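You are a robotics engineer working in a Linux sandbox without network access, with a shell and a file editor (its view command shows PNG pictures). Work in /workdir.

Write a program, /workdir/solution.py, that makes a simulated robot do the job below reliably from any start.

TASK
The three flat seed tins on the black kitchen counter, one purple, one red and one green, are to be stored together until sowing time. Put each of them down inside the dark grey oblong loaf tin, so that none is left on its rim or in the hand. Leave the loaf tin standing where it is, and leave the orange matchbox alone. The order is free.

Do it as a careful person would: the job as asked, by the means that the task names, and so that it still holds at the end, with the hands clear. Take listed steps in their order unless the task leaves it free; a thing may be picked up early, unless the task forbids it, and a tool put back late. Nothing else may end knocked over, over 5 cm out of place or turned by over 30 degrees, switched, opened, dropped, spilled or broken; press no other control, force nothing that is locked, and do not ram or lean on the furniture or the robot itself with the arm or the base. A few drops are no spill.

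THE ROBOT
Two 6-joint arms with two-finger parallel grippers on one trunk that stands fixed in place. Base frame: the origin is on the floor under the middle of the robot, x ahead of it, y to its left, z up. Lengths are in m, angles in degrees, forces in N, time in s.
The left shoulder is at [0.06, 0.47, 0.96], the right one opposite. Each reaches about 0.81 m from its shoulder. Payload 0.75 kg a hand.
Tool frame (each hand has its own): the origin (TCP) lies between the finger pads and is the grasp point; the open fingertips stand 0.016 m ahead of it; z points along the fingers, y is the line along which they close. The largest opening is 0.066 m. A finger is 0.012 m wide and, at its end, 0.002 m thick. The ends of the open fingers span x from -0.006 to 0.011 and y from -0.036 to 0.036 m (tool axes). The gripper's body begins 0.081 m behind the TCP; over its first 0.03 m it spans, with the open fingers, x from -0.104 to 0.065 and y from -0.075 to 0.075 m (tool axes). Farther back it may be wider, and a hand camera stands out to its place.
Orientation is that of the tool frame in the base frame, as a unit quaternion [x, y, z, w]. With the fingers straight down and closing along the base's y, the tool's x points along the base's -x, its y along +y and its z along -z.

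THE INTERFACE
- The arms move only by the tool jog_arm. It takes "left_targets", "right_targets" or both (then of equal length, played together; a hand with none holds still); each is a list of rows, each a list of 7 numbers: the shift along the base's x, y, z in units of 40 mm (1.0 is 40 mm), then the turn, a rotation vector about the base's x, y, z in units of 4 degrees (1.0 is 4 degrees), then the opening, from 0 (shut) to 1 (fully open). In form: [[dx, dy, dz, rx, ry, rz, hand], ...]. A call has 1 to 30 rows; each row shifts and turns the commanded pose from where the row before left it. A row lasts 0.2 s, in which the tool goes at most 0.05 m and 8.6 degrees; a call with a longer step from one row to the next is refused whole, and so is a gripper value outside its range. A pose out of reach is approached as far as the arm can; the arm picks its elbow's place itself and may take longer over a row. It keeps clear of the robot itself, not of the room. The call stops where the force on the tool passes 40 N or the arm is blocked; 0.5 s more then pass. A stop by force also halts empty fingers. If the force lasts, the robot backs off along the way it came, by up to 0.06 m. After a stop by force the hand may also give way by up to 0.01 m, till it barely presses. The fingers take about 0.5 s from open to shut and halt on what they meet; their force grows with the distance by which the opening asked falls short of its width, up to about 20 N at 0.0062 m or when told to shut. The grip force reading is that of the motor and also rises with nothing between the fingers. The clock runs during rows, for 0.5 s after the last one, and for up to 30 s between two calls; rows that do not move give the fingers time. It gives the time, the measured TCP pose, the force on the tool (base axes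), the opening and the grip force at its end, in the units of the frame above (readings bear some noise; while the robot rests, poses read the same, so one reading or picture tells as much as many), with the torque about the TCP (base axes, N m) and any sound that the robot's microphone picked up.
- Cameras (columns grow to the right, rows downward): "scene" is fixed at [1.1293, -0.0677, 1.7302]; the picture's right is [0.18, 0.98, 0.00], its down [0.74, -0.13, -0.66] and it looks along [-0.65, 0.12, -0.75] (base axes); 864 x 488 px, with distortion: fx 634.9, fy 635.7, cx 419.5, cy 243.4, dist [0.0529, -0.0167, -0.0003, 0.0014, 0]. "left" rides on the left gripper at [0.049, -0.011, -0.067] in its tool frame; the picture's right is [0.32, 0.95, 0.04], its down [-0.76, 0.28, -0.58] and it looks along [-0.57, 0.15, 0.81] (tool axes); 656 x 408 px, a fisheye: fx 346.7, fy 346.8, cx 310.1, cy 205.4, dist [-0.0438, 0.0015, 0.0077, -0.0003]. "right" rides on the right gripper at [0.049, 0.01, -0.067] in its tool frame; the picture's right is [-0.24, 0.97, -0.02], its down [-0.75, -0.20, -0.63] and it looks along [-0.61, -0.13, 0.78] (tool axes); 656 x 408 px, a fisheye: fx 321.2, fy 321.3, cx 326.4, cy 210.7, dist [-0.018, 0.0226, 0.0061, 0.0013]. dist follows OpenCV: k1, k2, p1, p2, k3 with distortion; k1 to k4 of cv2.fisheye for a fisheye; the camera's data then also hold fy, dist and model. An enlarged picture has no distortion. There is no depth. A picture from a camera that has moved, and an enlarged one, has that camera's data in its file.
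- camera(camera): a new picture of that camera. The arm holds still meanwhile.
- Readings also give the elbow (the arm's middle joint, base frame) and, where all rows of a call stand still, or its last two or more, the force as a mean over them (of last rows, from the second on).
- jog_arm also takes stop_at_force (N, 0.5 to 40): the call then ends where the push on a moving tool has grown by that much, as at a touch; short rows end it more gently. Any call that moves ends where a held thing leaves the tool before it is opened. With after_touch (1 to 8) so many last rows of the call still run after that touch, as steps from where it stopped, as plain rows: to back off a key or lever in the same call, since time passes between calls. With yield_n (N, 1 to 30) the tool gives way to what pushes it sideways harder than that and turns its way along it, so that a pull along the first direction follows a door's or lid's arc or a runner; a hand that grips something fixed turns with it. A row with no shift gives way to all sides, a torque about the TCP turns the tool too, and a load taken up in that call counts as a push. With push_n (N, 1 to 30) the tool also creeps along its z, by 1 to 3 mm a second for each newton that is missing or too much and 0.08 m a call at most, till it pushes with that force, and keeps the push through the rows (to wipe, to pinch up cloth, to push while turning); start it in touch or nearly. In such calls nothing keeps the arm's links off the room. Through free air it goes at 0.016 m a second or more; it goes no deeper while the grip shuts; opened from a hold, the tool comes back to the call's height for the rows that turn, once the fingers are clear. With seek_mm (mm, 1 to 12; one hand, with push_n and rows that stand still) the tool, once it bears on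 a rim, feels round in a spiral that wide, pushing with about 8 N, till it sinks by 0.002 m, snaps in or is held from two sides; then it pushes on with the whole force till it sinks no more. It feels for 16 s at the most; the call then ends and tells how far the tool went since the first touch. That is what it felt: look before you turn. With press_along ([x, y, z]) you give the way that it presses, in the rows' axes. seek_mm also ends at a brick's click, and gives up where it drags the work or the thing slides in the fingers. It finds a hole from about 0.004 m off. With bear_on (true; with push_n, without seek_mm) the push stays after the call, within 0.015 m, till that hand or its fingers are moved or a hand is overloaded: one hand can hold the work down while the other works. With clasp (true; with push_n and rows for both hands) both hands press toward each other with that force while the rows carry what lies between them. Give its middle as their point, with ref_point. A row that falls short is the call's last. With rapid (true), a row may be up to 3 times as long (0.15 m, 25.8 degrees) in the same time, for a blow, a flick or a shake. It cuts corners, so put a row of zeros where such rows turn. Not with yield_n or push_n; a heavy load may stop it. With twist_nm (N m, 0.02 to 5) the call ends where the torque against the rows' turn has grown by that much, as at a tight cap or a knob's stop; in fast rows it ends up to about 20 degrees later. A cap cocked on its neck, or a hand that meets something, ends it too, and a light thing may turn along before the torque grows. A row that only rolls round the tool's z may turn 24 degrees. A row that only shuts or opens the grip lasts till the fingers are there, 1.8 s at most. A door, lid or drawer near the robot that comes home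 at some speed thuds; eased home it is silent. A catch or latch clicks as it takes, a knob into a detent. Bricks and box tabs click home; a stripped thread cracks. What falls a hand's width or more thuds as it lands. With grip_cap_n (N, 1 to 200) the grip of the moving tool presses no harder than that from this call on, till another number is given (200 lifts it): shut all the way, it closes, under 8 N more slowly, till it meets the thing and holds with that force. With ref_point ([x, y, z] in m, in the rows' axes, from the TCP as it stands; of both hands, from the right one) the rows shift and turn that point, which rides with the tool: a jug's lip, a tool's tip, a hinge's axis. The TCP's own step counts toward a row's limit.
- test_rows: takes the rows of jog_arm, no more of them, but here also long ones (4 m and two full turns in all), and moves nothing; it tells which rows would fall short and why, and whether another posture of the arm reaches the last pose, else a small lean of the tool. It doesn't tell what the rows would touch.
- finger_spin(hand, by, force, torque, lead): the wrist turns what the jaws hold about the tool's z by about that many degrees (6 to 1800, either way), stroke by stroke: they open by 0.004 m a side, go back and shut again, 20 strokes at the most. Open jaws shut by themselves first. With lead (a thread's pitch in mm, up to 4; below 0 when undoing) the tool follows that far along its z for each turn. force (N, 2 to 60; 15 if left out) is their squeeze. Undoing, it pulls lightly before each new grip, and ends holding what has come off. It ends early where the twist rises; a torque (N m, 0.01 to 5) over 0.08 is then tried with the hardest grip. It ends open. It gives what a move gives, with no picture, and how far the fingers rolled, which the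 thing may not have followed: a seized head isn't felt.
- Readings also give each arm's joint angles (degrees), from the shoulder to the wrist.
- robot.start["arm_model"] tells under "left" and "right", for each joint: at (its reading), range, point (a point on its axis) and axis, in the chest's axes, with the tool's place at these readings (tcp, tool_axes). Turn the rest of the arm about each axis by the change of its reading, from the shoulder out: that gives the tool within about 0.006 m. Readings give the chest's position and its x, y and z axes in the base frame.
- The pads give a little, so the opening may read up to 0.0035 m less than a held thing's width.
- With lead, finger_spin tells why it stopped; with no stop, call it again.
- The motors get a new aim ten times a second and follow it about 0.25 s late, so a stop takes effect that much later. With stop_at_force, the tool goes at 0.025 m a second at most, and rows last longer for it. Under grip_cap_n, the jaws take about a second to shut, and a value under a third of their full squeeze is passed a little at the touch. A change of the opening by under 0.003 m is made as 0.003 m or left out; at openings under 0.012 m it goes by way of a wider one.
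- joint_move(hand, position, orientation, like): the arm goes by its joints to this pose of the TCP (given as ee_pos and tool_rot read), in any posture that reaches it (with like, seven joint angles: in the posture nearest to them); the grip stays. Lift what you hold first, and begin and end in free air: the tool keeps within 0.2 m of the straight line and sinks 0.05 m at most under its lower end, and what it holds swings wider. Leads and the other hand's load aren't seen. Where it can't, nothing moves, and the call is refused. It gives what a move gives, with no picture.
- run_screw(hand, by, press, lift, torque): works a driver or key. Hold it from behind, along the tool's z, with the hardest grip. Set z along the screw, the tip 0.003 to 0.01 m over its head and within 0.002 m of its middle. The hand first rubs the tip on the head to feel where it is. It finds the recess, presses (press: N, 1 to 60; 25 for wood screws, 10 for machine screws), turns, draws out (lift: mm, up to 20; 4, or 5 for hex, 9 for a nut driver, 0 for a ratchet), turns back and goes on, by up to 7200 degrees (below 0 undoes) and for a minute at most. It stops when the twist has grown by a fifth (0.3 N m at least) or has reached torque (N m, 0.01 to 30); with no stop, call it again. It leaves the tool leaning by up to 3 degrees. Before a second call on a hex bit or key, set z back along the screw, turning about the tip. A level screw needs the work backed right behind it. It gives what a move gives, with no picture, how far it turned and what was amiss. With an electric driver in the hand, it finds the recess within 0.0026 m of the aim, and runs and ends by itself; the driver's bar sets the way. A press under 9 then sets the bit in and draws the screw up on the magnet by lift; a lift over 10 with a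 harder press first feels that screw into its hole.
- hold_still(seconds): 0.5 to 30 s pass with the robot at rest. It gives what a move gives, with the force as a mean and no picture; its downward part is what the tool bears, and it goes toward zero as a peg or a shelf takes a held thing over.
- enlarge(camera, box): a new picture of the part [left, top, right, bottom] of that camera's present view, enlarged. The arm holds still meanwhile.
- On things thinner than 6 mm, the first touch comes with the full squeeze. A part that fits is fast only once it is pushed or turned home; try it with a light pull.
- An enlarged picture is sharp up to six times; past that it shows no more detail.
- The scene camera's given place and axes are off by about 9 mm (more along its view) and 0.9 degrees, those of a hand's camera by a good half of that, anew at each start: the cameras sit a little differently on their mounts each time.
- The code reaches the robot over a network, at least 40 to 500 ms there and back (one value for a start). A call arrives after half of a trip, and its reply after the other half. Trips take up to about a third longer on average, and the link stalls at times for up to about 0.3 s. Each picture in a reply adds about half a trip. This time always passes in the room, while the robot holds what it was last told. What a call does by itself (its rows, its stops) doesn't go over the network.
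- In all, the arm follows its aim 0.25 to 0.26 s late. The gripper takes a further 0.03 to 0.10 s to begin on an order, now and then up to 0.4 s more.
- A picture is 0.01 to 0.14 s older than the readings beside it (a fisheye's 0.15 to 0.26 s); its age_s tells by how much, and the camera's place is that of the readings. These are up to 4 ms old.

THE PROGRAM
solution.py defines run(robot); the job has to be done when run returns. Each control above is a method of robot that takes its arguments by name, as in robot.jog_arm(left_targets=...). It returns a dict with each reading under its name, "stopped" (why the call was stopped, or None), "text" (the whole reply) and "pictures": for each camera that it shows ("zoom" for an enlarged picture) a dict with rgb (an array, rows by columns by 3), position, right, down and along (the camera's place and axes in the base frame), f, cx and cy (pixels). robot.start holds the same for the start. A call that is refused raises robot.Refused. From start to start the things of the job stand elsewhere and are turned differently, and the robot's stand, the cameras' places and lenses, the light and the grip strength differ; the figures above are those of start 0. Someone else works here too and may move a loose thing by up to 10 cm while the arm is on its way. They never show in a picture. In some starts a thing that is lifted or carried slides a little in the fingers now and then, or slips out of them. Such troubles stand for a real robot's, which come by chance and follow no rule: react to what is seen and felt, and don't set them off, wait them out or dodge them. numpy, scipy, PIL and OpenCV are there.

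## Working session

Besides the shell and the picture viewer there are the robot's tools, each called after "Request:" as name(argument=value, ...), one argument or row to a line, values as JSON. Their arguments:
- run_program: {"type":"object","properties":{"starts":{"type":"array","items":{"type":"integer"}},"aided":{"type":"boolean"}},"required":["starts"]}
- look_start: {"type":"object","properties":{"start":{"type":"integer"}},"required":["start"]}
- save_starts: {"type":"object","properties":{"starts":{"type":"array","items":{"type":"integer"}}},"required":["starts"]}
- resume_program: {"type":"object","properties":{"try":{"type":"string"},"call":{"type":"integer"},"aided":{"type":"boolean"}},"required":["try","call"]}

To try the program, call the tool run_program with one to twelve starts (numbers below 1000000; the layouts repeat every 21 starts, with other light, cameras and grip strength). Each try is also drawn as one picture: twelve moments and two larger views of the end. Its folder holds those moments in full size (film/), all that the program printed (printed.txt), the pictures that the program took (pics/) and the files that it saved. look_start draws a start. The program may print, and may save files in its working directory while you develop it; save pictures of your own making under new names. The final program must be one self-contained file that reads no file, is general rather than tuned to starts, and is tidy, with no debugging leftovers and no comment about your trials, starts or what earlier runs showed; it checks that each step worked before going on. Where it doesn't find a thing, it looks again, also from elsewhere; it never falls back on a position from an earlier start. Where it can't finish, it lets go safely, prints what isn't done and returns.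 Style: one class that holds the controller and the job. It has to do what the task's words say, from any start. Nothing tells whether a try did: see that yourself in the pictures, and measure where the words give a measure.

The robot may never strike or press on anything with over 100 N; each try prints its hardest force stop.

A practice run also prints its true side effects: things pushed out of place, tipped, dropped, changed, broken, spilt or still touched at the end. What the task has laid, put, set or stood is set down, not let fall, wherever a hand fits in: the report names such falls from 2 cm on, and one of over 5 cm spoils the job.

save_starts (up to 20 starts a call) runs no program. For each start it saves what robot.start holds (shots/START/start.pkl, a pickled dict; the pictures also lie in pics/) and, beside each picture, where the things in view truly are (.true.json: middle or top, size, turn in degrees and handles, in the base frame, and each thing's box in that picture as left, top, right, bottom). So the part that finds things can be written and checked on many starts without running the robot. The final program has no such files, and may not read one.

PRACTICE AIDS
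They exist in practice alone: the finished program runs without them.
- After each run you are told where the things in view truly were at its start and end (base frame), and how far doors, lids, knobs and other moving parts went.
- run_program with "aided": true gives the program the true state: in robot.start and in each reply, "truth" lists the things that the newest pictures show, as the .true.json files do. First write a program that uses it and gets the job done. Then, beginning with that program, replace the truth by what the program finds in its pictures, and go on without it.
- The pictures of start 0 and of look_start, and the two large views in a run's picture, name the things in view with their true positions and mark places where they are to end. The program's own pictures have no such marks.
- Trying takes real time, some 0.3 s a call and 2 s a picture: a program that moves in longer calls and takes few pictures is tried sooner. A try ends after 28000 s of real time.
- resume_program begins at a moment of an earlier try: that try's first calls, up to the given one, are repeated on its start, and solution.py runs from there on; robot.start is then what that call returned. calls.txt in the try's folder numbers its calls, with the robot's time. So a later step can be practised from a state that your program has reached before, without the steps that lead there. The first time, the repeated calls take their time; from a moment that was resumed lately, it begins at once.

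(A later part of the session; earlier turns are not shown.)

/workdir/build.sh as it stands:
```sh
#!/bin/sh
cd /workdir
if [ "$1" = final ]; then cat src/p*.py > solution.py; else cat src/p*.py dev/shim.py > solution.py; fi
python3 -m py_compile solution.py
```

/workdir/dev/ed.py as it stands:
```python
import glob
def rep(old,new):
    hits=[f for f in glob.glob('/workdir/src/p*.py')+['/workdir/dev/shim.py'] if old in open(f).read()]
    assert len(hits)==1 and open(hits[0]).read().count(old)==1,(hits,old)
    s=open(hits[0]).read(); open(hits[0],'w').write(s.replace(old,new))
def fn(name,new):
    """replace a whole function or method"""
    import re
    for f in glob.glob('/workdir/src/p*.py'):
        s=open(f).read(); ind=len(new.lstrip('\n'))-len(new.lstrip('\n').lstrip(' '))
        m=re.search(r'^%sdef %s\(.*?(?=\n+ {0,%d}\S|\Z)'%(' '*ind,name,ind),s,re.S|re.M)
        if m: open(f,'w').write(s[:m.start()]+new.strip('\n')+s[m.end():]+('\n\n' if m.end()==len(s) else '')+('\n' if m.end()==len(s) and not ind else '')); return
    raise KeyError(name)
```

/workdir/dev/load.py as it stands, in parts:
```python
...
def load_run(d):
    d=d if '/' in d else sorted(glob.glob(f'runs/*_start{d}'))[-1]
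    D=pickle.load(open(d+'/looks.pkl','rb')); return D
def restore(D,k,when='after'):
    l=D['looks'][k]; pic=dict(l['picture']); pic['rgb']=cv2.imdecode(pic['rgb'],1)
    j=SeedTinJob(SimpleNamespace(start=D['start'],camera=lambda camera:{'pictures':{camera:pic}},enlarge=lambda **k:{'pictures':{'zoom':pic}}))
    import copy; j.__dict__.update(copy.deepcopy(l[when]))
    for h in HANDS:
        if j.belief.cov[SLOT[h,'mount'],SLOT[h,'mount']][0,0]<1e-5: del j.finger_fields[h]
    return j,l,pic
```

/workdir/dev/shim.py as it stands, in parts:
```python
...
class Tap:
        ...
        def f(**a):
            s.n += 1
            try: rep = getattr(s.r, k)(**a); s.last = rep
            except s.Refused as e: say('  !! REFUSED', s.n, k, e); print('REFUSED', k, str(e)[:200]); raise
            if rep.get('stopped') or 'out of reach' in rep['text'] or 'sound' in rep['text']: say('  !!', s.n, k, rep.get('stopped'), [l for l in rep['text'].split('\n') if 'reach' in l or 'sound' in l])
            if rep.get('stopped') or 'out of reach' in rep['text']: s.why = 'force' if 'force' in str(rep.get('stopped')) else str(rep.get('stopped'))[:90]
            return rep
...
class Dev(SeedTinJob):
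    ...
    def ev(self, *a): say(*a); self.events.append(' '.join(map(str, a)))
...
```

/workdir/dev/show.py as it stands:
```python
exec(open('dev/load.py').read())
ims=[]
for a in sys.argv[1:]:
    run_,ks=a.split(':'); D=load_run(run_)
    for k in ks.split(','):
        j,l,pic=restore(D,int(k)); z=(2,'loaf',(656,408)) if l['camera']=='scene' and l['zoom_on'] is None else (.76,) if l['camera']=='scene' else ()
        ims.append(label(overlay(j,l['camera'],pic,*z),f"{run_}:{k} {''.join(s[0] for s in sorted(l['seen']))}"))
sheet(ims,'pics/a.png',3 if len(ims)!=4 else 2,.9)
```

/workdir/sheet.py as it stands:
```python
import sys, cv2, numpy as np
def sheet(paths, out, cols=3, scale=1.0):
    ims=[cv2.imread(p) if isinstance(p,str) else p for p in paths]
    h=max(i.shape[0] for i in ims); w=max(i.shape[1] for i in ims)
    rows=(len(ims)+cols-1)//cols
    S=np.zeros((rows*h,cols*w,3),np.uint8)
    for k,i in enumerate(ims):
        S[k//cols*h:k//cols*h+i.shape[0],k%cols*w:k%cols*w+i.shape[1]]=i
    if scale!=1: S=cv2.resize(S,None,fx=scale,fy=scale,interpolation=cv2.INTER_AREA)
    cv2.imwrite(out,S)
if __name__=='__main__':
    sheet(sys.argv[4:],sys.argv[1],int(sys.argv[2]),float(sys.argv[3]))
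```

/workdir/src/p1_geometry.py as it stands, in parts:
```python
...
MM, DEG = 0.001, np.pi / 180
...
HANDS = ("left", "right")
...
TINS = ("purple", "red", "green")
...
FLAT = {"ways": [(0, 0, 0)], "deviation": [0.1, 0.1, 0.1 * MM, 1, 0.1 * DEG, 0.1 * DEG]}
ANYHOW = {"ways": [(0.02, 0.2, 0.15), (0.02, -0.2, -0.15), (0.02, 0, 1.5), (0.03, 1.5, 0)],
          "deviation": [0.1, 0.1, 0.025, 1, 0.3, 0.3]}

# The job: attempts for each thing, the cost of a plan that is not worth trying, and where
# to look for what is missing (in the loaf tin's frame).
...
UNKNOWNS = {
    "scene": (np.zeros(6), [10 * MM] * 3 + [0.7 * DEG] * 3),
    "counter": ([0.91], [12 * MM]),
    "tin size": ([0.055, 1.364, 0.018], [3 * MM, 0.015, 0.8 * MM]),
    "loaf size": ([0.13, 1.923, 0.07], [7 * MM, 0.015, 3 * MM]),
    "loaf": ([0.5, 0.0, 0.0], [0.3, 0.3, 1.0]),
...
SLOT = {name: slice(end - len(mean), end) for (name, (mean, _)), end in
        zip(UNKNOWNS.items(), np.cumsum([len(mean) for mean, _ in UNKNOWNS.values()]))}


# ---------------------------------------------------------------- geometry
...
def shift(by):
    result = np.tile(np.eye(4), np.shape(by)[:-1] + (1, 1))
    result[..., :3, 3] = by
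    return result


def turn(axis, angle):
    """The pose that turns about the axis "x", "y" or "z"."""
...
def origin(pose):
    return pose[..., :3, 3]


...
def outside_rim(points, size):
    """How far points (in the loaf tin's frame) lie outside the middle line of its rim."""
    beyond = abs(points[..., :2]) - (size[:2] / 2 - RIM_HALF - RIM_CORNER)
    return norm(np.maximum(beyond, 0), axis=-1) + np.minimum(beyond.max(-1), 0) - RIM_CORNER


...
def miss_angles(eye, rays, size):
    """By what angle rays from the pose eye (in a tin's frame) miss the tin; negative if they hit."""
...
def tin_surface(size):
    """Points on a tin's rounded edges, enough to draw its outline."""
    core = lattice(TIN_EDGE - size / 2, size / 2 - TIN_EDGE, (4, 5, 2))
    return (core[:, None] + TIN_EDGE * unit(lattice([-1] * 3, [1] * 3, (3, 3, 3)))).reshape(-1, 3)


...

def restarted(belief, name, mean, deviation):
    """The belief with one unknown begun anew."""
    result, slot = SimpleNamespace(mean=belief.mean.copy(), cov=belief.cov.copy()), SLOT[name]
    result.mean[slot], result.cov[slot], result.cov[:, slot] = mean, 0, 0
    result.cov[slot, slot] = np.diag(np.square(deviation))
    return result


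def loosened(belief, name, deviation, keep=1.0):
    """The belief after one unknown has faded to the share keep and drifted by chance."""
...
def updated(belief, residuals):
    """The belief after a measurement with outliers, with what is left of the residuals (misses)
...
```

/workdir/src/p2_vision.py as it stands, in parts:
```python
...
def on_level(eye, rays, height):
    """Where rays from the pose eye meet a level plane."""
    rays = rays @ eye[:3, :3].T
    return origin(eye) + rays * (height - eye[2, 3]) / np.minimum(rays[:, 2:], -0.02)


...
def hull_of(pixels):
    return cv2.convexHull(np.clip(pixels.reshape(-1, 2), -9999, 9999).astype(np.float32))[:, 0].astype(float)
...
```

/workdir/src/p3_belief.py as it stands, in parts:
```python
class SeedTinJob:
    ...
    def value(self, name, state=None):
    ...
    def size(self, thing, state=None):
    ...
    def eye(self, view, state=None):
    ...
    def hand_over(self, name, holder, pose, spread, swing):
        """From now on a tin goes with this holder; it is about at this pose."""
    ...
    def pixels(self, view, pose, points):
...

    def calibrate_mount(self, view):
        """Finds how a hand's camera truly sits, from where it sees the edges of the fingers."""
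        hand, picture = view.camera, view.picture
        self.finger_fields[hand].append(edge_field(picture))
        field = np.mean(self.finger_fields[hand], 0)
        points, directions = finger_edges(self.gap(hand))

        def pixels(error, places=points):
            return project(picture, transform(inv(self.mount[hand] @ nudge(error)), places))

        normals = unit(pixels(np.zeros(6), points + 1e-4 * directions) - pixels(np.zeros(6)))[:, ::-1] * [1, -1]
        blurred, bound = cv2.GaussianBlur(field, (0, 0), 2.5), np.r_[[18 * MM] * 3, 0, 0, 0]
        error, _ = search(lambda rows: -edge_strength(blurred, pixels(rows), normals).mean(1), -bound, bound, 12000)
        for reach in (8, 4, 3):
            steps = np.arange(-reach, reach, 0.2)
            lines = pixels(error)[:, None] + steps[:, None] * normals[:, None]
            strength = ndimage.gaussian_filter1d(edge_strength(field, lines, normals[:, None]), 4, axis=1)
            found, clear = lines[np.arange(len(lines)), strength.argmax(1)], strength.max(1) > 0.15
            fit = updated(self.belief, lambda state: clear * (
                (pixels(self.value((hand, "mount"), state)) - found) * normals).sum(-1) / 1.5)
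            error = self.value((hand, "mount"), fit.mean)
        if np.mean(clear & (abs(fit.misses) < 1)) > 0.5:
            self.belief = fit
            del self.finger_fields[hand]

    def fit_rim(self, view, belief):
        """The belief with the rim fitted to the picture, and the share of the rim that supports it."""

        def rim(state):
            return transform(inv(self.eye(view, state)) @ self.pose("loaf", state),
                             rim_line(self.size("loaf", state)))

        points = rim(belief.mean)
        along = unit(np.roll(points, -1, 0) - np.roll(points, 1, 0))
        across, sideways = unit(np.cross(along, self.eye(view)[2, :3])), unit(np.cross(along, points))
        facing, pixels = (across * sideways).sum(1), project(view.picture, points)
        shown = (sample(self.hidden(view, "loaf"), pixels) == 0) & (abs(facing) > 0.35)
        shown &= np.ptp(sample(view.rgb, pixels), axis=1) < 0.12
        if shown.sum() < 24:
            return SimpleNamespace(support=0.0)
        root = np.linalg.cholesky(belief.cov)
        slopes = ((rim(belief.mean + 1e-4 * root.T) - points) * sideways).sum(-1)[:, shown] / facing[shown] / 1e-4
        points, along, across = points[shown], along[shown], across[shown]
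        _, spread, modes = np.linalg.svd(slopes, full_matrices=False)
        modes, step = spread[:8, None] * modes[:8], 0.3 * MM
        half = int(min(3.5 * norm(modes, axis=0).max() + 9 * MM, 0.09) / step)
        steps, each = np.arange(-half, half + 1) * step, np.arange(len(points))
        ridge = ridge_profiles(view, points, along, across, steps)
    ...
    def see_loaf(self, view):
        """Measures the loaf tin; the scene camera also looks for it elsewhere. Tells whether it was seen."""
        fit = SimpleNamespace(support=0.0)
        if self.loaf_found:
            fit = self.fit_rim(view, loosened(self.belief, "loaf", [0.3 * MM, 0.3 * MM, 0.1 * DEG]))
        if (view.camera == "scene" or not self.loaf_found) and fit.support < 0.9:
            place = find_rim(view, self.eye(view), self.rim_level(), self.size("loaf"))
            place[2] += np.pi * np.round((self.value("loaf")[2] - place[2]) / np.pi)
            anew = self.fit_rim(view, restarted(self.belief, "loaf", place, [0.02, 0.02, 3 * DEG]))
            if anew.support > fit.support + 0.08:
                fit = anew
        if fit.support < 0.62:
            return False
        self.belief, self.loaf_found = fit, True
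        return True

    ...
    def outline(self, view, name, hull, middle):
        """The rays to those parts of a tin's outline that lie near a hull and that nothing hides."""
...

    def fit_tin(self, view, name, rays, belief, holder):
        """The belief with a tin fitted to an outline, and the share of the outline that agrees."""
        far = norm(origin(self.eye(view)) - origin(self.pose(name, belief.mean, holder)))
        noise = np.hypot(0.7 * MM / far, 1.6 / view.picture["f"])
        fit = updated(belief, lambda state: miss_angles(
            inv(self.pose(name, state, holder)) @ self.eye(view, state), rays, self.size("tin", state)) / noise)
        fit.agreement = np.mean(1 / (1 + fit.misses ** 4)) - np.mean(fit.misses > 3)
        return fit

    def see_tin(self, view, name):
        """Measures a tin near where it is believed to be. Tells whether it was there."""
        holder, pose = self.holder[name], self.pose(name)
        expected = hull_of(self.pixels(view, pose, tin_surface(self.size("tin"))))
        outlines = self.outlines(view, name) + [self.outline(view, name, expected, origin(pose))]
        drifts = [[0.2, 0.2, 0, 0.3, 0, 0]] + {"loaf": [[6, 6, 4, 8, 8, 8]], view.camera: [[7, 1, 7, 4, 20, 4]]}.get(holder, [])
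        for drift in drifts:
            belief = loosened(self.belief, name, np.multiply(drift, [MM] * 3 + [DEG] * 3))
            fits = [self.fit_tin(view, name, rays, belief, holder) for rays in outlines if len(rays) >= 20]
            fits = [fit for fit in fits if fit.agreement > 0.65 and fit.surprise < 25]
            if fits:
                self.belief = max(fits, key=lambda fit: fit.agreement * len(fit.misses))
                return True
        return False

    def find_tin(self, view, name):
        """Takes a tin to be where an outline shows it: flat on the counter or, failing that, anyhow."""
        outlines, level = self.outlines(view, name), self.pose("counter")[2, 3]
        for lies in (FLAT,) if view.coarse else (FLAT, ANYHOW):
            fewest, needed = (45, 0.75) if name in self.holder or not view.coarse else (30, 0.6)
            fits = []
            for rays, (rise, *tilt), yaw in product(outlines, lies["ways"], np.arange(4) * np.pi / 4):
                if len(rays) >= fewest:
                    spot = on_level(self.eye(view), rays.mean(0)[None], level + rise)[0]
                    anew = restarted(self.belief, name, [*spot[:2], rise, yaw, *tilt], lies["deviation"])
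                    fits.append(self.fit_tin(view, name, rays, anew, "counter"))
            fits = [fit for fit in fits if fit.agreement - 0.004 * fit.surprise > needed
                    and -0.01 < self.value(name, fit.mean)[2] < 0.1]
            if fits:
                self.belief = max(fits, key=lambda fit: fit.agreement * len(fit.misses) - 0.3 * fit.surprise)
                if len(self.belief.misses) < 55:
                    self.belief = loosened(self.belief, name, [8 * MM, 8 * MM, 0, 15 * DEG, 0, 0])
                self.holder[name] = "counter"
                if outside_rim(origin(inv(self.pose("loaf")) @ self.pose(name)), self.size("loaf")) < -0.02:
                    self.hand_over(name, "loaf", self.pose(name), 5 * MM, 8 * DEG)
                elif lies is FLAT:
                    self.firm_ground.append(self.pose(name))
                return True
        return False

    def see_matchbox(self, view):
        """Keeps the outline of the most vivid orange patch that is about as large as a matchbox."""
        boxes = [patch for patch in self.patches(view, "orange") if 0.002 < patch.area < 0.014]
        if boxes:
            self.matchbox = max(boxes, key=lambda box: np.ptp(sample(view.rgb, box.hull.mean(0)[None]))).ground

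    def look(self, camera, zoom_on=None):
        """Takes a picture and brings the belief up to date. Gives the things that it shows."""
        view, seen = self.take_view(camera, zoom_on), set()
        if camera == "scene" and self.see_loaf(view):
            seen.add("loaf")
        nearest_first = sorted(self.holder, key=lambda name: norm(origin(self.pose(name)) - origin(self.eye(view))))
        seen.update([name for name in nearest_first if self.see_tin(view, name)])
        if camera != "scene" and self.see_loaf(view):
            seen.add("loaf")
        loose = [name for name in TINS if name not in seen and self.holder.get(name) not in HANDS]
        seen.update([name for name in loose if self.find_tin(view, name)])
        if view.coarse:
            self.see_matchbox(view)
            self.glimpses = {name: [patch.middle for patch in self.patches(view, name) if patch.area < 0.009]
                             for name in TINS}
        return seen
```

View /workdir/pics/a.png

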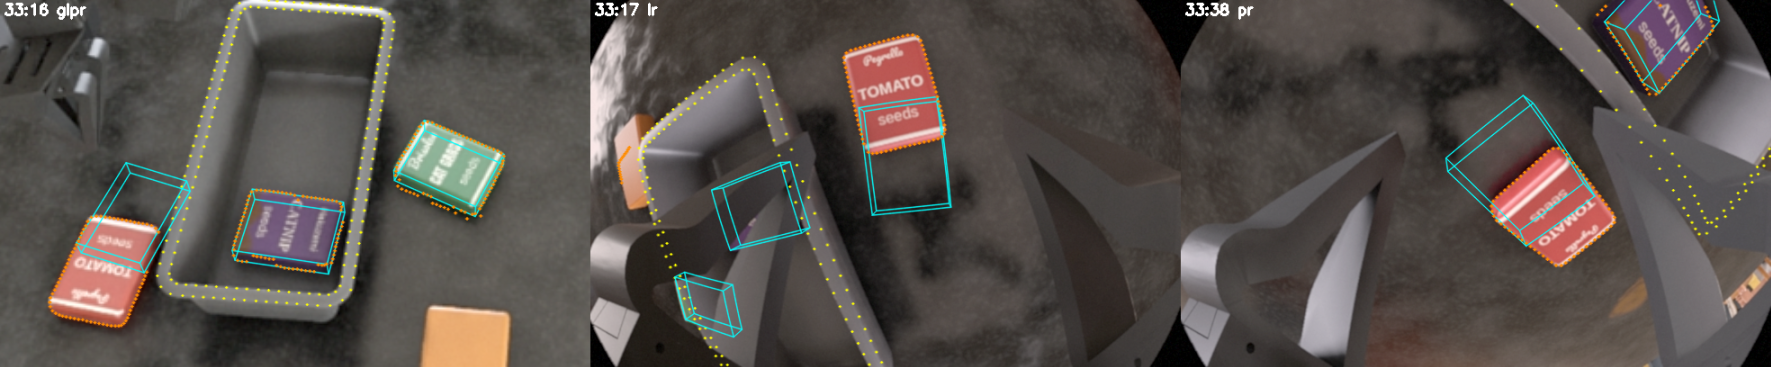

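```bash
cd /workdir && cp -r src /tmp/src_017 && cat > /tmp/e1.py <<'EOF'
exec(open('/workdir/dev/ed.py').read())
fn('see_tin', '''    def see_tin(self, view, name):
        """Measures a tin at or near its believed place. Gives the number of rays that bear it out."""
        holder, pose = self.holder[name], self.pose(name)
        expected = hull_of(self.pixels(view, pose, tin_surface(self.size("tin"))))
        outlines = self.outlines(view, name) + [self.outline(view, name, expected, origin(pose))]
        guesses = [(1.0, loosened(self.belief, name, DRIFT["at rest"]))]
        if holder in ("loaf", view.camera):
            guesses.append((0.75, loosened(self.belief, name, DRIFT["stored" if holder == "loaf" else "held"])))
        best = 0
        for (weight, belief), rays in product(guesses, [rays for rays in outlines if len(rays) >= 20]):
            fit = self.fit_tin(view, name, rays, belief, holder)
            support = weight * fit.agreement * len(rays)
            if fit.agreement > 0.65 and fit.surprise < 25 and support > best:
                self.belief, best = fit, support
        return best
''')
rep('''    def find_tin(self, view, name):
        """Takes a tin to be where an outline shows it: flat on the counter or, failing that, anyhow."""
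        outlines, level = self.outlines(view, name), self.pose("counter")[2, 3]
        for lies in (FLAT,) if view.coarse else (FLAT, ANYHOW):
            fewest, needed = (45, 0.75) if name in self.holder or not view.coarse else (30, 0.6)
            fits = []
            for rays, (rise, *tilt), yaw in product(outlines, lies["ways"], np.arange(4) * np.pi / 4):
                if len(rays) >= fewest:
                    spot = on_level(self.eye(view), rays.mean(0)[None], level + rise)[0]
                    anew = restarted(self.belief, name, [*spot[:2], rise, yaw, *tilt], lies["deviation"])
                    fits.append(self.fit_tin(view, name, rays, anew, "counter"))
''', '''    def find_tin(self, view, name, support):
        """Takes a tin to be where an outline shows it, flat on the counter or else anyhow, if that
        outweighs the support for its believed place. Tells whether it did."""
        fewest, needed = (45, 0.75) if name in self.holder or not view.coarse else (30, 0.6)
        outlines = [rays for rays in self.outlines(view, name) if len(rays) >= max(fewest, 1.9 * support)]
        level = self.pose("counter")[2, 3]
        for lies in (FLAT,) if view.coarse else (FLAT, ANYHOW):
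            fits = []
            for rays, (rise, *tilt), yaw in product(outlines, lies["ways"], np.arange(4) * np.pi / 4):
                spot = on_level(self.eye(view), rays.mean(0)[None], level + rise)[0]
                anew = restarted(self.belief, name, [*spot[:2], rise, yaw, *tilt], lies["deviation"])
                fits.append(self.fit_tin(view, name, rays, anew, "counter"))
''')
rep('''        seen.update([name for name in nearest_first if self.see_tin(view, name)])
        if camera != "scene" and self.see_loaf(view):
            seen.add("loaf")
        loose = [name for name in TINS if name not in seen and self.holder.get(name) not in HANDS]
        seen.update([name for name in loose if self.find_tin(view, name)])
''', '''        support = dict.fromkeys(TINS, 0) | {name: self.see_tin(view, name) for name in nearest_first}
        if camera != "scene" and self.see_loaf(view):
            seen.add("loaf")
        for name in TINS:
            if self.holder.get(name) not in HANDS and self.find_tin(view, name, support[name]) or support[name]:
                seen.add(name)
''')
rep('''# The job: attempts''', '''# How far a tin may shift and turn between two pictures.
DRIFT = {state: np.multiply(by, [MM] * 3 + [DEG] * 3) for state, by in {
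    "at rest": [0.2, 0.2, 0, 0.3, 0, 0], "stored": [6, 6, 4, 8, 8, 8], "held": [7, 1, 7, 4, 20, 4]}.items()}

# The job: attempts''')
EOF
python3 /tmp/e1.py; python3 --version
cat > dev/t_see.py <<'EOF'
# replays recorded looks with the current code and compares with what was recorded
exec(open('dev/load.py').read())
def errs(j,T,lf):
    L=j.pose('loaf'); yaw=j.value('loaf')[2]; d=((lf['yaw']+90)*DEG-yaw+np.pi/2)%np.pi-np.pi/2
    TL=shift([*lf['centre'][:2],lf['foot_top_z'][0]])@turn('z',yaw+d); c=[t for t in T if t['name']=='seed tin']; out={}
    for n in j.holder:
        p=origin(TL@inv(L)@j.pose(n))
        if c:
            t=min(c,key=lambda t:norm(p-t['centre'])); out[n]=(round(norm(p-t['centre'])/MM,1), round(np.arccos(abs(j.pose(n)[2,2]))/DEG), t.get('tilt'))
    return out
n=0;t0=time.process_time()
for d in sorted(sum([glob.glob(g) for g in sys.argv[1:]],[])):
    D=load_run(d); lf=None
    for k in range(1,len(D['looks'])):
        j,l,pic=restore(D,k,'before'); T=l['truth'] or []
        lf=([t for t in T if t['name']=='loaf tin' and 'centre' in t] or [lf])[0]
        if lf is None: continue
        if l['camera'] in HANDS and l['camera'] in j.finger_fields: continue
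        seen=j.look(l['camera'],l['zoom_on']); n+=1
        o,_,_=restore(D,k,'after'); a,b=errs(o,T,lf),errs(j,T,lf)
        for t in TINS:
            if (t in seen)!=(t in l['seen']) or t in a and t in b and (norm(origin(o.pose(t))-origin(j.pose(t)))>2.5*MM):
                print(d[5:],k,l['camera'],t,l['before']['holder'].get(t),'old',t in l['seen'],a.get(t),'new',t in seen,b.get(t),flush=True)
print(n,'looks',time.process_time()-t0)
EOF
(python3 dev/t_see.py 'runs/017*' > /tmp/s1.txt 2>&1 &  python3 dev/t_see.py 'runs/016*' > /tmp/s2.txt 2>&1; wait); cat /tmp/s1.txt /tmp/s2.txt | sed 's/np.float64//g'
```

```text
Python 3.13.15
017_start21 5 right red counter old False ((1.2), 0, 0) new False ((4.2), 0, 0)
017_start30 28 left red loaf old True ((1.3), 0, 0) new True ((6.3), 13, 0)
017_start33 16 scene red counter old True ((47.4), 0, 0) new True ((1.9), 0, 0)
017_start33 17 right red counter old True ((47.1), 0, 0) new True ((2.2), 0, 0)
017_start33 19 scene red counter old True ((46.9), 0, 0) new True ((1.6), 0, 0)
017_start33 20 right red counter old True ((46.4), 0, 0) new True ((2.4), 0, 0)
017_start33 22 scene red counter old True ((46.4), 0, 0) new True ((1.4), 0, 0)
017_start33 29 scene red counter old True ((46.3), 0, 0) new True ((1.4), 0, 0)
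017_start33 31 scene red counter old True ((46.1), 0, 0) new True ((1.3), 0, 0)
017_start33 33 scene red counter old True ((45.9), 0, 0) new True ((1.1), 0, 0)
017_start33 36 scene red counter old True ((46.7), 0, 0) new True ((2.1), 0, 0)
017_start33 37 right red counter old True ((45.4), 0, 0) new True ((3.6), 0, 0)
017_start33 38 right red counter old True ((45.4), 0, 0) new True ((7.2), 0, 0)
017_start33 39 scene red counter old True ((47.4), 0, 0) new True ((1.6), 0, 0)
017_start33 40 right red counter old True ((46.5), 0, 0) new True ((3.8), 0, 0)
017_start33 42 scene red counter old True ((46.6), 0, 0) new True ((1.6), 0, 0)
017_start33 43 right red counter old True ((46.1), 0, 0) new True ((3.6), 0, 0)
017_start33 45 scene red counter old True ((46.3), 0, 0) new True ((1.6), 0, 0)
017_start33 46 right red counter old True ((45.8), 0, 0) new True ((3.2), 0, 0)
017_start33 48 scene red counter old True ((45.8), 0, 0) new True ((1.7), 0, 0)
017_start33 49 right red counter old True ((45.0), 0, 0) new True ((3.8), 0, 0)
017_start33 51 scene red counter old True ((45.1), 0, 0) new True ((1.5), 0, 0)
017_start33 52 right red counter old True ((44.4), 0, 0) new True ((4.4), 0, 0)
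017_start33 54 scene red counter old True ((44.7), 0, 0) new True ((1.4), 0, 0)
017_start33 55 right red counter old True ((43.8), 0, 0) new True ((3.8), 0, 0)
451 looks 182.58787234000002
Traceback (most recent call last):
  File "/workdir/dev/t_see.py", line 19, in <module>
    seen=j.look(l['camera'],l['zoom_on']); n+=1
  File "<string>", line 819, in look
  File "<string>", line 799, in find_tin
AttributeError: 'numpy.ndarray' object has no attribute 'append'
```

```bash
cd /workdir && cat > dev/t_moved.py <<'EOF'
# shifts the believed place of tins (as if they had been moved) and sees whether one look puts it right
exec(open('dev/load.py').read())
import collections
R=np.random.default_rng(int(sys.argv[1])); tab=collections.defaultdict(lambda:[0,0,0]); bad=[]
for d in sorted(sum([glob.glob(g) for g in sys.argv[2:]],[])):
    if d.endswith('017_start33'): continue
    D=load_run(d)
    for k in range(1,len(D['looks'])):
        l=D['looks'][k]; names=[n for n in TINS if n in l['seen'] and l['before']['holder'].get(n)=='counter' and l['after']['holder'].get(n)=='counter']
        if not names: continue
        j,l,pic=restore(D,k,'before'); o,_,_=restore(D,k,'after')
        if l['camera'] in j.finger_fields: continue
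        by={}
        for n in names:
            ax=R.integers(2); s=R.choice([4,7,10,15,20,30,45]); by[n]=(ax,s)
            j.belief.mean[SLOT[n]][:2]=o.belief.mean[SLOT[n]][:2]+o.pose(n)[:2,ax]*s*MM*R.choice([-1,1]); j.belief.mean[SLOT[n]][3]=o.belief.mean[SLOT[n]][3]
        seen=j.look(l['camera'],l['zoom_on'])
        for n in names:
            e=norm(origin(inv(j.pose(l['camera'] if l['camera'] in HANDS else 'loaf'))@j.pose(n))-origin(inv(o.pose(l['camera'] if l['camera'] in HANDS else 'loaf'))@o.pose(n)))/MM
            r=2 if n not in seen else 0 if e<3.5 else 1
            tab[(l['camera']=='scene',)+by[n]][r]+=1
            if r==1 and by[n][1]>=7: bad.append((d[5:],k,n,by[n],round(e)))
for k in sorted(tab): print('scene' if k[0] else 'hand','xy'[k[1]],k[2],'right/false/unseen',tab[k])
print(str(bad).replace('np.int64',''))
EOF
(python3 dev/t_moved.py 1 'runs/017*' > /tmp/s1.txt 2>&1 &  python3 dev/t_moved.py 2 'runs/017*' > /tmp/s2.txt 2>&1; wait); paste <(head -28 /tmp/s1.txt) <(head -28 /tmp/s2.txt); tail -n1 /tmp/s1.txt; tail -n1 /tmp/s2.txt
```

```text
hand x 4 right/false/unseen [12, 2, 0]	hand x 4 right/false/unseen [13, 1, 0]
hand x 7 right/false/unseen [16, 3, 1]	hand x 7 right/false/unseen [14, 3, 0]
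hand x 10 right/false/unseen [9, 4, 0]	hand x 10 right/false/unseen [11, 5, 0]
hand x 15 right/false/unseen [12, 2, 5]	hand x 15 right/false/unseen [11, 2, 1]
hand x 20 right/false/unseen [11, 3, 0]	hand x 20 right/false/unseen [11, 2, 1]
hand x 30 right/false/unseen [8, 0, 5]	hand x 30 right/false/unseen [11, 3, 2]
hand x 45 right/false/unseen [13, 4, 3]	hand x 45 right/false/unseen [13, 1, 1]
hand y 4 right/false/unseen [19, 1, 0]	hand y 4 right/false/unseen [11, 1, 0]
hand y 7 right/false/unseen [9, 2, 0]	hand y 7 right/false/unseen [7, 4, 0]
hand y 10 right/false/unseen [0, 7, 1]	hand y 10 right/false/unseen [7, 4, 0]
hand y 15 right/false/unseen [3, 6, 0]	hand y 15 right/false/unseen [4, 13, 2]
hand y 20 right/false/unseen [1, 6, 2]	hand y 20 right/false/unseen [7, 8, 3]
hand y 30 right/false/unseen [15, 1, 1]	hand y 30 right/false/unseen [8, 3, 3]
hand y 45 right/false/unseen [12, 0, 4]	hand y 45 right/false/unseen [10, 0, 2]
scene x 4 right/false/unseen [4, 0, 1]	scene x 4 right/false/unseen [9, 0, 4]
scene x 7 right/false/unseen [7, 2, 2]	scene x 7 right/false/unseen [5, 0, 1]
scene x 10 right/false/unseen [5, 0, 2]	scene x 10 right/false/unseen [8, 1, 0]
scene x 15 right/false/unseen [5, 0, 1]	scene x 15 right/false/unseen [6, 1, 2]
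scene x 20 right/false/unseen [8, 2, 1]	scene x 20 right/false/unseen [3, 0, 2]
scene x 30 right/false/unseen [5, 0, 8]	scene x 30 right/false/unseen [8, 0, 4]
scene x 45 right/false/unseen [4, 1, 1]	scene x 45 right/false/unseen [8, 0, 2]
scene y 4 right/false/unseen [2, 2, 2]	scene y 4 right/false/unseen [2, 1, 4]
scene y 7 right/false/unseen [4, 4, 0]	scene y 7 right/false/unseen [4, 7, 2]
scene y 10 right/false/unseen [6, 3, 1]	scene y 10 right/false/unseen [2, 3, 0]
scene y 15 right/false/unseen [4, 0, 0]	scene y 15 right/false/unseen [5, 6, 0]
scene y 20 right/false/unseen [9, 0, 2]	scene y 20 right/false/unseen [5, 1, 0]
scene y 30 right/false/unseen [8, 1, 1]	scene y 30 right/false/unseen [5, 0, 0]
scene y 45 right/false/unseen [7, 1, 2]	scene y 45 right/false/unseen [5, 0, 2]
[('017_start21', 8, 'green', ((1), (30)), 30), ('017_start21', 9, 'red', ((1), (10)), 10), ('017_start21', 12, 'green', ((0), (10)), 7), ('017_start21', 19, 'green', ((1), (10)), 10), ('017_start21', 21, 'green', ((1), (7)), 7), ('017_start21', 40, 'green', ((1), (15)), 12), ('017_start25', 10, 'purple', ((1), (45)), 45), ('017_start25', 15, 'red', ((0), (20)), 17), ('017_start25', 25, 'red', ((0), (7)), 4), ('017_start25', 28, 'red', ((0), (15)), 4), ('017_start26', 3, 'purple', ((1), (7)), 7), ('017_start26', 12, 'green', ((1), (20)), 25), ('017_start26', 14, 'red', ((1), (10)), 7), ('017_start26', 23, 'green', ((1), (10)), 8), ('017_start26', 31, 'green', ((1), (15)), 14), ('017_start27', 5, 'green', ((0), (45)), 41), ('017_start27', 11, 'green', ((0), (20)), 20), ('017_start27', 37, 'red', ((0), (10)), 7), ('017_start27', 42, 'red', ((1), (10)), 10), ('017_start27', 46, 'red', ((1), (30)), 32), ('017_start30', 3, 'red', ((1), (15)), 15), ('017_start30', 4, 'red', ((0), (45)), 49), ('017_start30',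 5, 'red', ((1), (10)), 7), ('017_start30', 7, 'green', ((0), (7)), 6), ('017_start30', 12, 'green', ((0), (10)), 4), ('017_start30', 19, 'green', ((0), (7)), 7), ('017_start30', 30, 'green', ((0), (45)), 5), ('017_start30', 31, 'green', ((1), (20)), 5), ('017_start32', 5, 'purple', ((0), (20)), 14), ('017_start32', 15, 'purple', ((1), (15)), 9), ('017_start32', 16, 'purple', ((0), (45)), 9), ('017_start32', 17, 'purple', ((0), (45)), 9), ('017_start32', 25, 'red', ((1), (7)), 6), ('017_start34', 8, 'purple', ((0), (7)), 7), ('017_start34', 19, 'red', ((1), (7)), 7), ('017_start38', 10, 'red', ((0), (7)), 5), ('017_start38', 18, 'red', ((0), (20)), 20), ('017_start38', 21, 'purple', ((1), (10)), 11), ('017_start38', 21, 'red', ((1), (20)), 19), ('017_start38', 22, 'purple', ((1), (20)), 19), ('017_start38', 25, 'red', ((0), (10)), 11), ('017_start38', 28, 'red', ((1), (7)), 7), ('017_start38', 31, 'red', ((1), (10)), 10), ('017_start38', 38, 'red', ((1), (20)), 18), ('017_start39', 9, 'purple', ((1), (15)), 14), ('017_start39', 15, 'purple', ((1), (10)), 10), ('017_start39', 16, 'purple', ((0), (20)), 13), ('017_start39', 17, 'purple', ((0), (15)), 116), ('017_start39', 18, 'red', ((1), (20)), 17), ('017_start39', 21, 'red', ((1), (7)), 7), ('017_start39', 33, 'red', ((1), (10)), 10), ('017_start39', 36, 'red', ((1), (15)), 14)]
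[('017_start21', 6, 'green', ((1), (7)), 7), ('017_start21', 8, 'green', ((1), (7)), 7), ('017_start21', 9, 'red', ((1), (15)), 15), ('017_start21', 15, 'red', ((1), (15)), 17), ('017_start21', 19, 'green', ((1), (7)), 7), ('017_start21', 21, 'green', ((1), (20)), 20), ('017_start21', 25, 'green', ((1), (7)), 7), ('017_start21', 28, 'green', ((0), (30)), 18), ('017_start21', 32, 'green', ((1), (15)), 16), ('017_start21', 33, 'green', ((1), (15)), 12), ('017_start21', 34, 'green', ((1), (15)), 12), ('017_start21', 40, 'green', ((1), (10)), 6), ('017_start25', 5, 'purple', ((1), (30)), 23), ('017_start25', 12, 'red', ((1), (20)), 9), ('017_start25', 13, 'red', ((1), (15)), 15), ('017_start25', 21, 'red', ((1), (7)), 7), ('017_start25', 25, 'red', ((1), (30)), 30), ('017_start25', 32, 'red', ((1), (15)), 14), ('017_start26', 7, 'green', ((1), (20)), 19), ('017_start26', 8, 'red', ((1), (7)), 7), ('017_start26', 22, 'green', ((1), (15)), 15), ('017_start26', 23, 'green', ((1), (20)), 20), ('017_start27', 6, 'purple', ((1), (15)), 17), ('017_start27', 10, 'green', ((0), (10)), 8), ('017_start27', 17, 'green', ((0), (7)), 4), ('017_start27', 18, 'green', ((0), (15)), 15), ('017_start27', 30, 'red', ((1), (7)), 6), ('017_start27', 35, 'green', ((1), (7)), 7), ('017_start27', 37, 'red', ((1), (30)), 23), ('017_start30', 3, 'purple', ((0), (7)), 4), ('017_start30', 3, 'red', ((0), (10)), 57), ('017_start30', 5, 'red', ((1), (7)), 7), ('017_start30', 7, 'red', ((1), (20)), 7), ('017_start30', 9, 'red', ((1), (20)), 20), ('017_start30', 10, 'red', ((1), (7)), 7), ('017_start30', 12, 'green', ((1), (10)), 6), ('017_start30', 14, 'red', ((0), (7)), 5), ('017_start30', 25, 'green', ((0), (15)), 12), ('017_start30', 29, 'green', ((0), (15)), 14), ('017_start30', 30, 'green', ((0), (10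)), 5), ('017_start30', 31, 'green', ((0), (10)), 6), ('017_start32', 5, 'purple', ((0), (10)), 14), ('017_start32', 6, 'purple', ((1), (10)), 13), ('017_start32', 10, 'red', ((1), (15)), 15), ('017_start32', 15, 'purple', ((1), (20)), 7), ('017_start32', 16, 'purple', ((1), (15)), 13), ('017_start32', 17, 'purple', ((1), (15)), 9), ('017_start32', 21, 'red', ((1), (15)), 15), ('017_start34', 4, 'green', ((1), (20)), 19), ('017_start34', 8, 'purple', ((1), (10)), 10), ('017_start34', 18, 'red', ((1), (15)), 9), ('017_start34', 19, 'red', ((0), (10)), 10), ('017_start38', 5, 'purple', ((1), (15)), 15), ('017_start38', 11, 'purple', ((1), (10)), 10), ('017_start38', 12, 'purple', ((0), (20)), 19), ('017_start38', 15, 'red', ((1), (15)), 15), ('017_start38', 17, 'red', ((1), (20)), 19), ('017_start38', 21, 'purple', ((1), (10)), 11), ('017_start38', 22, 'red', ((0), (20)), 20), ('017_start38', 24, 'red', ((1), (7)), 6), ('017_start38', 39, 'red', ((1), (10)), 9), ('017_start39', 9, 'purple', ((0), (30)), 28), ('017_start39', 15, 'purple', ((0), (45)), 10), ('017_start39', 17, 'purple', ((0), (30)), 116), ('017_start39', 31, 'red', ((1), (15)), 15), ('017_start39', 36, 'red', ((1), (15)), 16), ('017_start39', 37, 'red', ((1), (15)), 13)]
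```

```bash
cd /workdir && cat > /tmp/e2.py <<'EOF'
exec(open('/workdir/dev/ed.py').read())
fn('fit_tin', '''    def fit_tin(self, view, name, rays, belief, holder, needed, weight):
        """The belief with a tin fitted to an outline. Its support is the weighted number of rays
        that agree, or 0 if their share is less than needed."""
        far = norm(origin(self.eye(view)) - origin(self.pose(name, belief.mean, holder)))
        noise = np.hypot(0.7 * MM / far, 1.6 / view.picture["f"])
        fit = updated(belief, lambda state: miss_angles(
            inv(self.pose(name, state, holder)) @ self.eye(view, state), rays, self.size("tin", state)) / noise)
        share = np.mean(1 / (1 + fit.misses ** 4)) - np.mean(fit.misses > 3) - 0.004 * fit.surprise
        fit.support = (share > needed) * weight * (share * len(rays) - 0.4 * fit.surprise)
        return fit
''') if False else None
import re
p='/workdir/src/p3_belief.py'; s=open(p).read()
a=s.index('    def fit_tin('); b=s.index('    def see_matchbox(')
s=s[:a]+'''    def fit_tin(self, view, name, rays, belief, holder, needed, weight):
        """The belief with a tin fitted to an outline. Its support is the weighted number of rays
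        that agree, or 0 if their share is less than needed."""
        far = norm(origin(self.eye(view)) - origin(self.pose(name, belief.mean, holder)))
        noise = np.hypot(0.7 * MM / far, 1.6 / view.picture["f"])
        fit = updated(belief, lambda state: miss_angles(
            inv(self.pose(name, state, holder)) @ self.eye(view, state), rays, self.size("tin", state)) / noise)
        share = np.mean(1 / (1 + fit.misses ** 4)) - np.mean(fit.misses > 3) - 0.004 * fit.surprise
        fit.support = (share > needed) * weight * (share * len(rays) - 0.4 * fit.surprise)
        return fit

    def track_tin(self, view, name, outlines):
        """The best fit of a tin at or near its believed place."""
        holder, pose = self.holder[name], self.pose(name)
        expected = hull_of(self.pixels(view, pose, tin_surface(self.size("tin"))))
        outlines = outlines + [self.outline(view, name, expected, origin(pose))]
        guesses = [("at rest", 1.0)] + {"loaf": [("stored", 0.7)], view.camera: [("held", 0.85)]}.get(holder, [])
        return best_of(self.fit_tin(view, name, rays, loosened(self.belief, name, DRIFT[state]), holder, 0.63, weight)
                       for (state, weight), rays in product(guesses, outlines) if len(rays) >= 20)

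    def seek_tin(self, view, name, outlines, lies):
        """The best fit of a tin wherever an outline shows it, if it lies in one of these ways."""
        fewest, needed = (45, 0.75) if name in self.holder or not view.coarse else (30, 0.6)
        fits = []
        for rays, (rise, *tilt), yaw in product(outlines, lies["ways"], np.arange(4) * np.pi / 4):
            if len(rays) >= fewest:
                spot = on_level(self.eye(view), rays.mean(0)[None], self.pose("counter")[2, 3] + rise)[0]
                anew = restarted(self.belief, name, [*spot[:2], rise, yaw, *tilt], lies["deviation"])
                fits.append(self.fit_tin(view, name, rays, anew, "counter", needed, 0.85))
        return best_of(fit for fit in fits if -0.01 < self.value(name, fit.mean)[2] < 0.1)

    def see_tin(self, view, name):
        """Measures a tin where it is believed to be, unless the picture rather shows it elsewhere.
        Tells whether it was seen."""
        holder, outlines = self.holder.get(name), self.outlines(view, name)
        fit = kept = self.track_tin(view, name, outlines) if holder else NO_FIT
        if holder == "counter" or holder not in HANDS and fit is NO_FIT:
            rivals = [rays for rays in outlines if 0.85 * len(rays) > kept.support]
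            fit = best_of([kept, self.seek_tin(view, name, rivals, FLAT)])
            if fit is NO_FIT and not view.coarse:
                fit = self.seek_tin(view, name, outlines, ANYHOW)
        if fit is NO_FIT:
            return False
        self.belief = fit
        if fit is not kept:
            self.holder[name] = "counter"
            if len(fit.misses) < 55:
                self.belief = loosened(fit, name, [8 * MM, 8 * MM, 0, 15 * DEG, 0, 0])
            if outside_rim(origin(inv(self.pose("loaf")) @ self.pose(name)), self.size("loaf")) < -0.02:
                self.hand_over(name, "loaf", self.pose(name), 5 * MM, 8 * DEG)
            elif abs(self.value(name)[2]) < 2 * MM:
                self.firm_ground.append(self.pose(name))
        return True

'''+s[b:]
a=s.index('        nearest_first = sorted('); b=s.index('        if view.coarse:\n            self.see_matchbox')
s=s[:a]+'''        nearest_first = sorted(self.holder, key=lambda name: norm(origin(self.pose(name)) - origin(self.eye(view))))
        seen.update([name for name in nearest_first if self.see_tin(view, name)])
        if camera != "scene" and self.see_loaf(view):
            seen.add("loaf")
        seen.update([name for name in TINS if name not in self.holder and self.see_tin(view, name)])
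'''+s[b:]
s=s.replace('return SimpleNamespace(support=0.0)','return NO_FIT').replace('fit = SimpleNamespace(support=0.0)','fit = NO_FIT')
open(p,'w').write(s)
rep('''def restarted(belief, name''','''def best_of(fits):
    return max([NO_FIT, *fits], key=lambda fit: fit.support)


def restarted(belief, name''')
rep('''        zip(UNKNOWNS.items(), np.cumsum([len(mean) for mean, _ in UNKNOWNS.values()]))}
''','''        zip(UNKNOWNS.items(), np.cumsum([len(mean) for mean, _ in UNKNOWNS.values()]))}
NO_FIT = SimpleNamespace(support=0.0)
''')
p='/workdir/dev/shim.py'; s=open(p).read()
a=s.index('    def fit_tin('); b=s.index('    def calibrate_mount(')
s=s[:a]+'''    def fit_tin(self, view, name, rays, belief, holder, needed, weight):
        fit = super().fit_tin(view, name, rays, belief, holder, needed, weight); self.fits.append((name[0], len(rays), round(float(fit.support)), round(float(fit.surprise)))); return fit
'''+s[b:]
a=s.index('    def find_tin('); b=s.index('    def fit_rim(')
s=s[:a]+'''    def seek_tin(self, view, name, outlines, lies):
        n = len(self.fits); r = super().seek_tin(view, name, outlines, lies)
        self.fits[n:] = [('FLAT' if lies is FLAT else 'ANY',) + max(self.fits[n:], key=lambda f: f[2])] if self.fits[n:] else []
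        return r
    def see_tin(self, view, name):
        known = name in self.holder; b = known and self.pose(name); r = super().see_tin(view, name)
        if r and known and norm(origin(b) - origin(self.pose(name))) > 0.014: self.ev('refound', name, round(norm(origin(b) - origin(self.pose(name))) / MM), '@%d' % len(self.looks))
        return r
'''+s[b:]
open(p,'w').write(s)
EOF
python3 /tmp/e2.py; ./build.sh
(python3 dev/t_see.py 'runs/017*' | grep -v "start33.*red counter" > /tmp/s1.txt 2>&1 &  python3 dev/t_moved.py 2 'runs/017*' > /tmp/s2.txt 2>&1; wait); cat /tmp/s1.txt /tmp/s2.txt | sed 's/np.float64//g'
```

```text
017_start21 5 right red counter old False ((1.2), 0, 0) new False ((4.2), 0, 0)
017_start30 28 left red loaf old True ((1.3), 0, 0) new True ((6.3), 13, 0)
017_start32 34 scene green loaf old True ((6.0), 1, 0) new True ((1.9), 1, 0)
017_start33 37 right purple loaf old True ((6.3), 9, 0) new True ((2.2), 16, 0)
017_start33 40 right purple loaf old True ((7.0), 5, 0) new True ((7.9), 3, 0)
017_start33 40 right green loaf old True ((2.3), 2, 0) new False ((3.1), 3, 0)
017_start33 42 scene purple loaf old True ((6.7), 7, 0) new True ((1.1), 3, 0)
017_start33 46 right purple loaf old True ((3.1), 6, 0) new False ((3.3), 6, 0)
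017_start33 55 right green loaf old True ((1.2), 1, 0) new False ((1.2), 1, 0)
017_start39 29 right purple loaf old True ((0.7), 19, 18) new True ((4.1), 19, 18)
451 looks 207.215788433
hand x 4 right/false/unseen [14, 0, 0]
hand x 7 right/false/unseen [16, 1, 0]
hand x 10 right/false/unseen [12, 4, 0]
hand x 15 right/false/unseen [12, 1, 1]
hand x 20 right/false/unseen [11, 2, 1]
hand x 30 right/false/unseen [11, 3, 2]
hand x 45 right/false/unseen [13, 1, 1]
hand y 4 right/false/unseen [12, 0, 0]
hand y 7 right/false/unseen [8, 3, 0]
hand y 10 right/false/unseen [11, 0, 0]
hand y 15 right/false/unseen [14, 3, 2]
hand y 20 right/false/unseen [9, 6, 3]
hand y 30 right/false/unseen [8, 3, 3]
hand y 45 right/false/unseen [9, 1, 2]
scene x 4 right/false/unseen [9, 0, 4]
scene x 7 right/false/unseen [5, 0, 1]
scene x 10 right/false/unseen [9, 0, 0]
scene x 15 right/false/unseen [6, 1, 2]
scene x 20 right/false/unseen [3, 0, 2]
scene x 30 right/false/unseen [8, 0, 4]
scene x 45 right/false/unseen [8, 0, 2]
scene y 4 right/false/unseen [3, 1, 3]
scene y 7 right/false/unseen [6, 5, 2]
scene y 10 right/false/unseen [4, 1, 0]
scene y 15 right/false/unseen [9, 2, 0]
scene y 20 right/false/unseen [5, 1, 0]
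scene y 30 right/false/unseen [5, 0, 0]
scene y 45 right/false/unseen [5, 0, 2]
[('017_start21', 6, 'green', ((1), (7)), 7), ('017_start21', 8, 'green', ((1), (7)), 7), ('017_start21', 9, 'red', ((1), (15)), 15), ('017_start21', 12, 'green', ((1), (45)), 41), ('017_start21', 19, 'green', ((1), (7)), 7), ('017_start21', 21, 'green', ((1), (20)), 20), ('017_start21', 25, 'green', ((1), (7)), 7), ('017_start21', 28, 'green', ((0), (30)), 18), ('017_start25', 5, 'purple', ((1), (30)), 26), ('017_start25', 12, 'red', ((1), (20)), 16), ('017_start25', 13, 'red', ((1), (15)), 15), ('017_start25', 21, 'red', ((1), (7)), 7), ('017_start25', 25, 'red', ((1), (30)), 30), ('017_start26', 7, 'green', ((1), (20)), 19), ('017_start26', 23, 'green', ((1), (20)), 20), ('017_start27', 10, 'green', ((0), (10)), 8), ('017_start27', 17, 'green', ((0), (7)), 4), ('017_start27', 18, 'green', ((0), (15)), 15), ('017_start27', 35, 'green', ((1), (7)), 7), ('017_start27', 37, 'red', ((1), (30)), 22), ('017_start30', 3, 'red', ((0), (10)), 56), ('017_start30', 5, 'red', ((1), (7)), 7), ('017_start30', 9, 'red', ((1), (20)), 20), ('017_start30', 29, 'green', ((0), (15)), 14), ('017_start30', 30, 'green', ((0), (10)), 10), ('017_start30', 31, 'green', ((0), (10)), 10), ('017_start32', 15, 'purple', ((1), (20)), 25), ('017_start32', 16, 'purple', ((1), (15)), 13), ('017_start32', 17, 'purple', ((1), (15)), 9), ('017_start34', 8, 'purple', ((1), (10)), 10), ('017_start38', 12, 'purple', ((0), (20)), 19), ('017_start38', 12, 'red', ((0), (30)), 5), ('017_start38', 15, 'red', ((1), (15)), 15), ('017_start38', 17, 'red', ((1), (20)), 19), ('017_start38', 22, 'red', ((0), (20)), 20), ('017_start38', 24, 'red', ((1), (7)), 6), ('017_start39', 15, 'purple', ((0), (45)), 10), ('017_start39', 17, 'purple', ((0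), (30)), 116)]
```

```bash
cd /workdir && python3 dev/show.py 30:3,29 39:17 21:28 27:37 25:25 32:15 38:15,22
```

```text
(no output)
```

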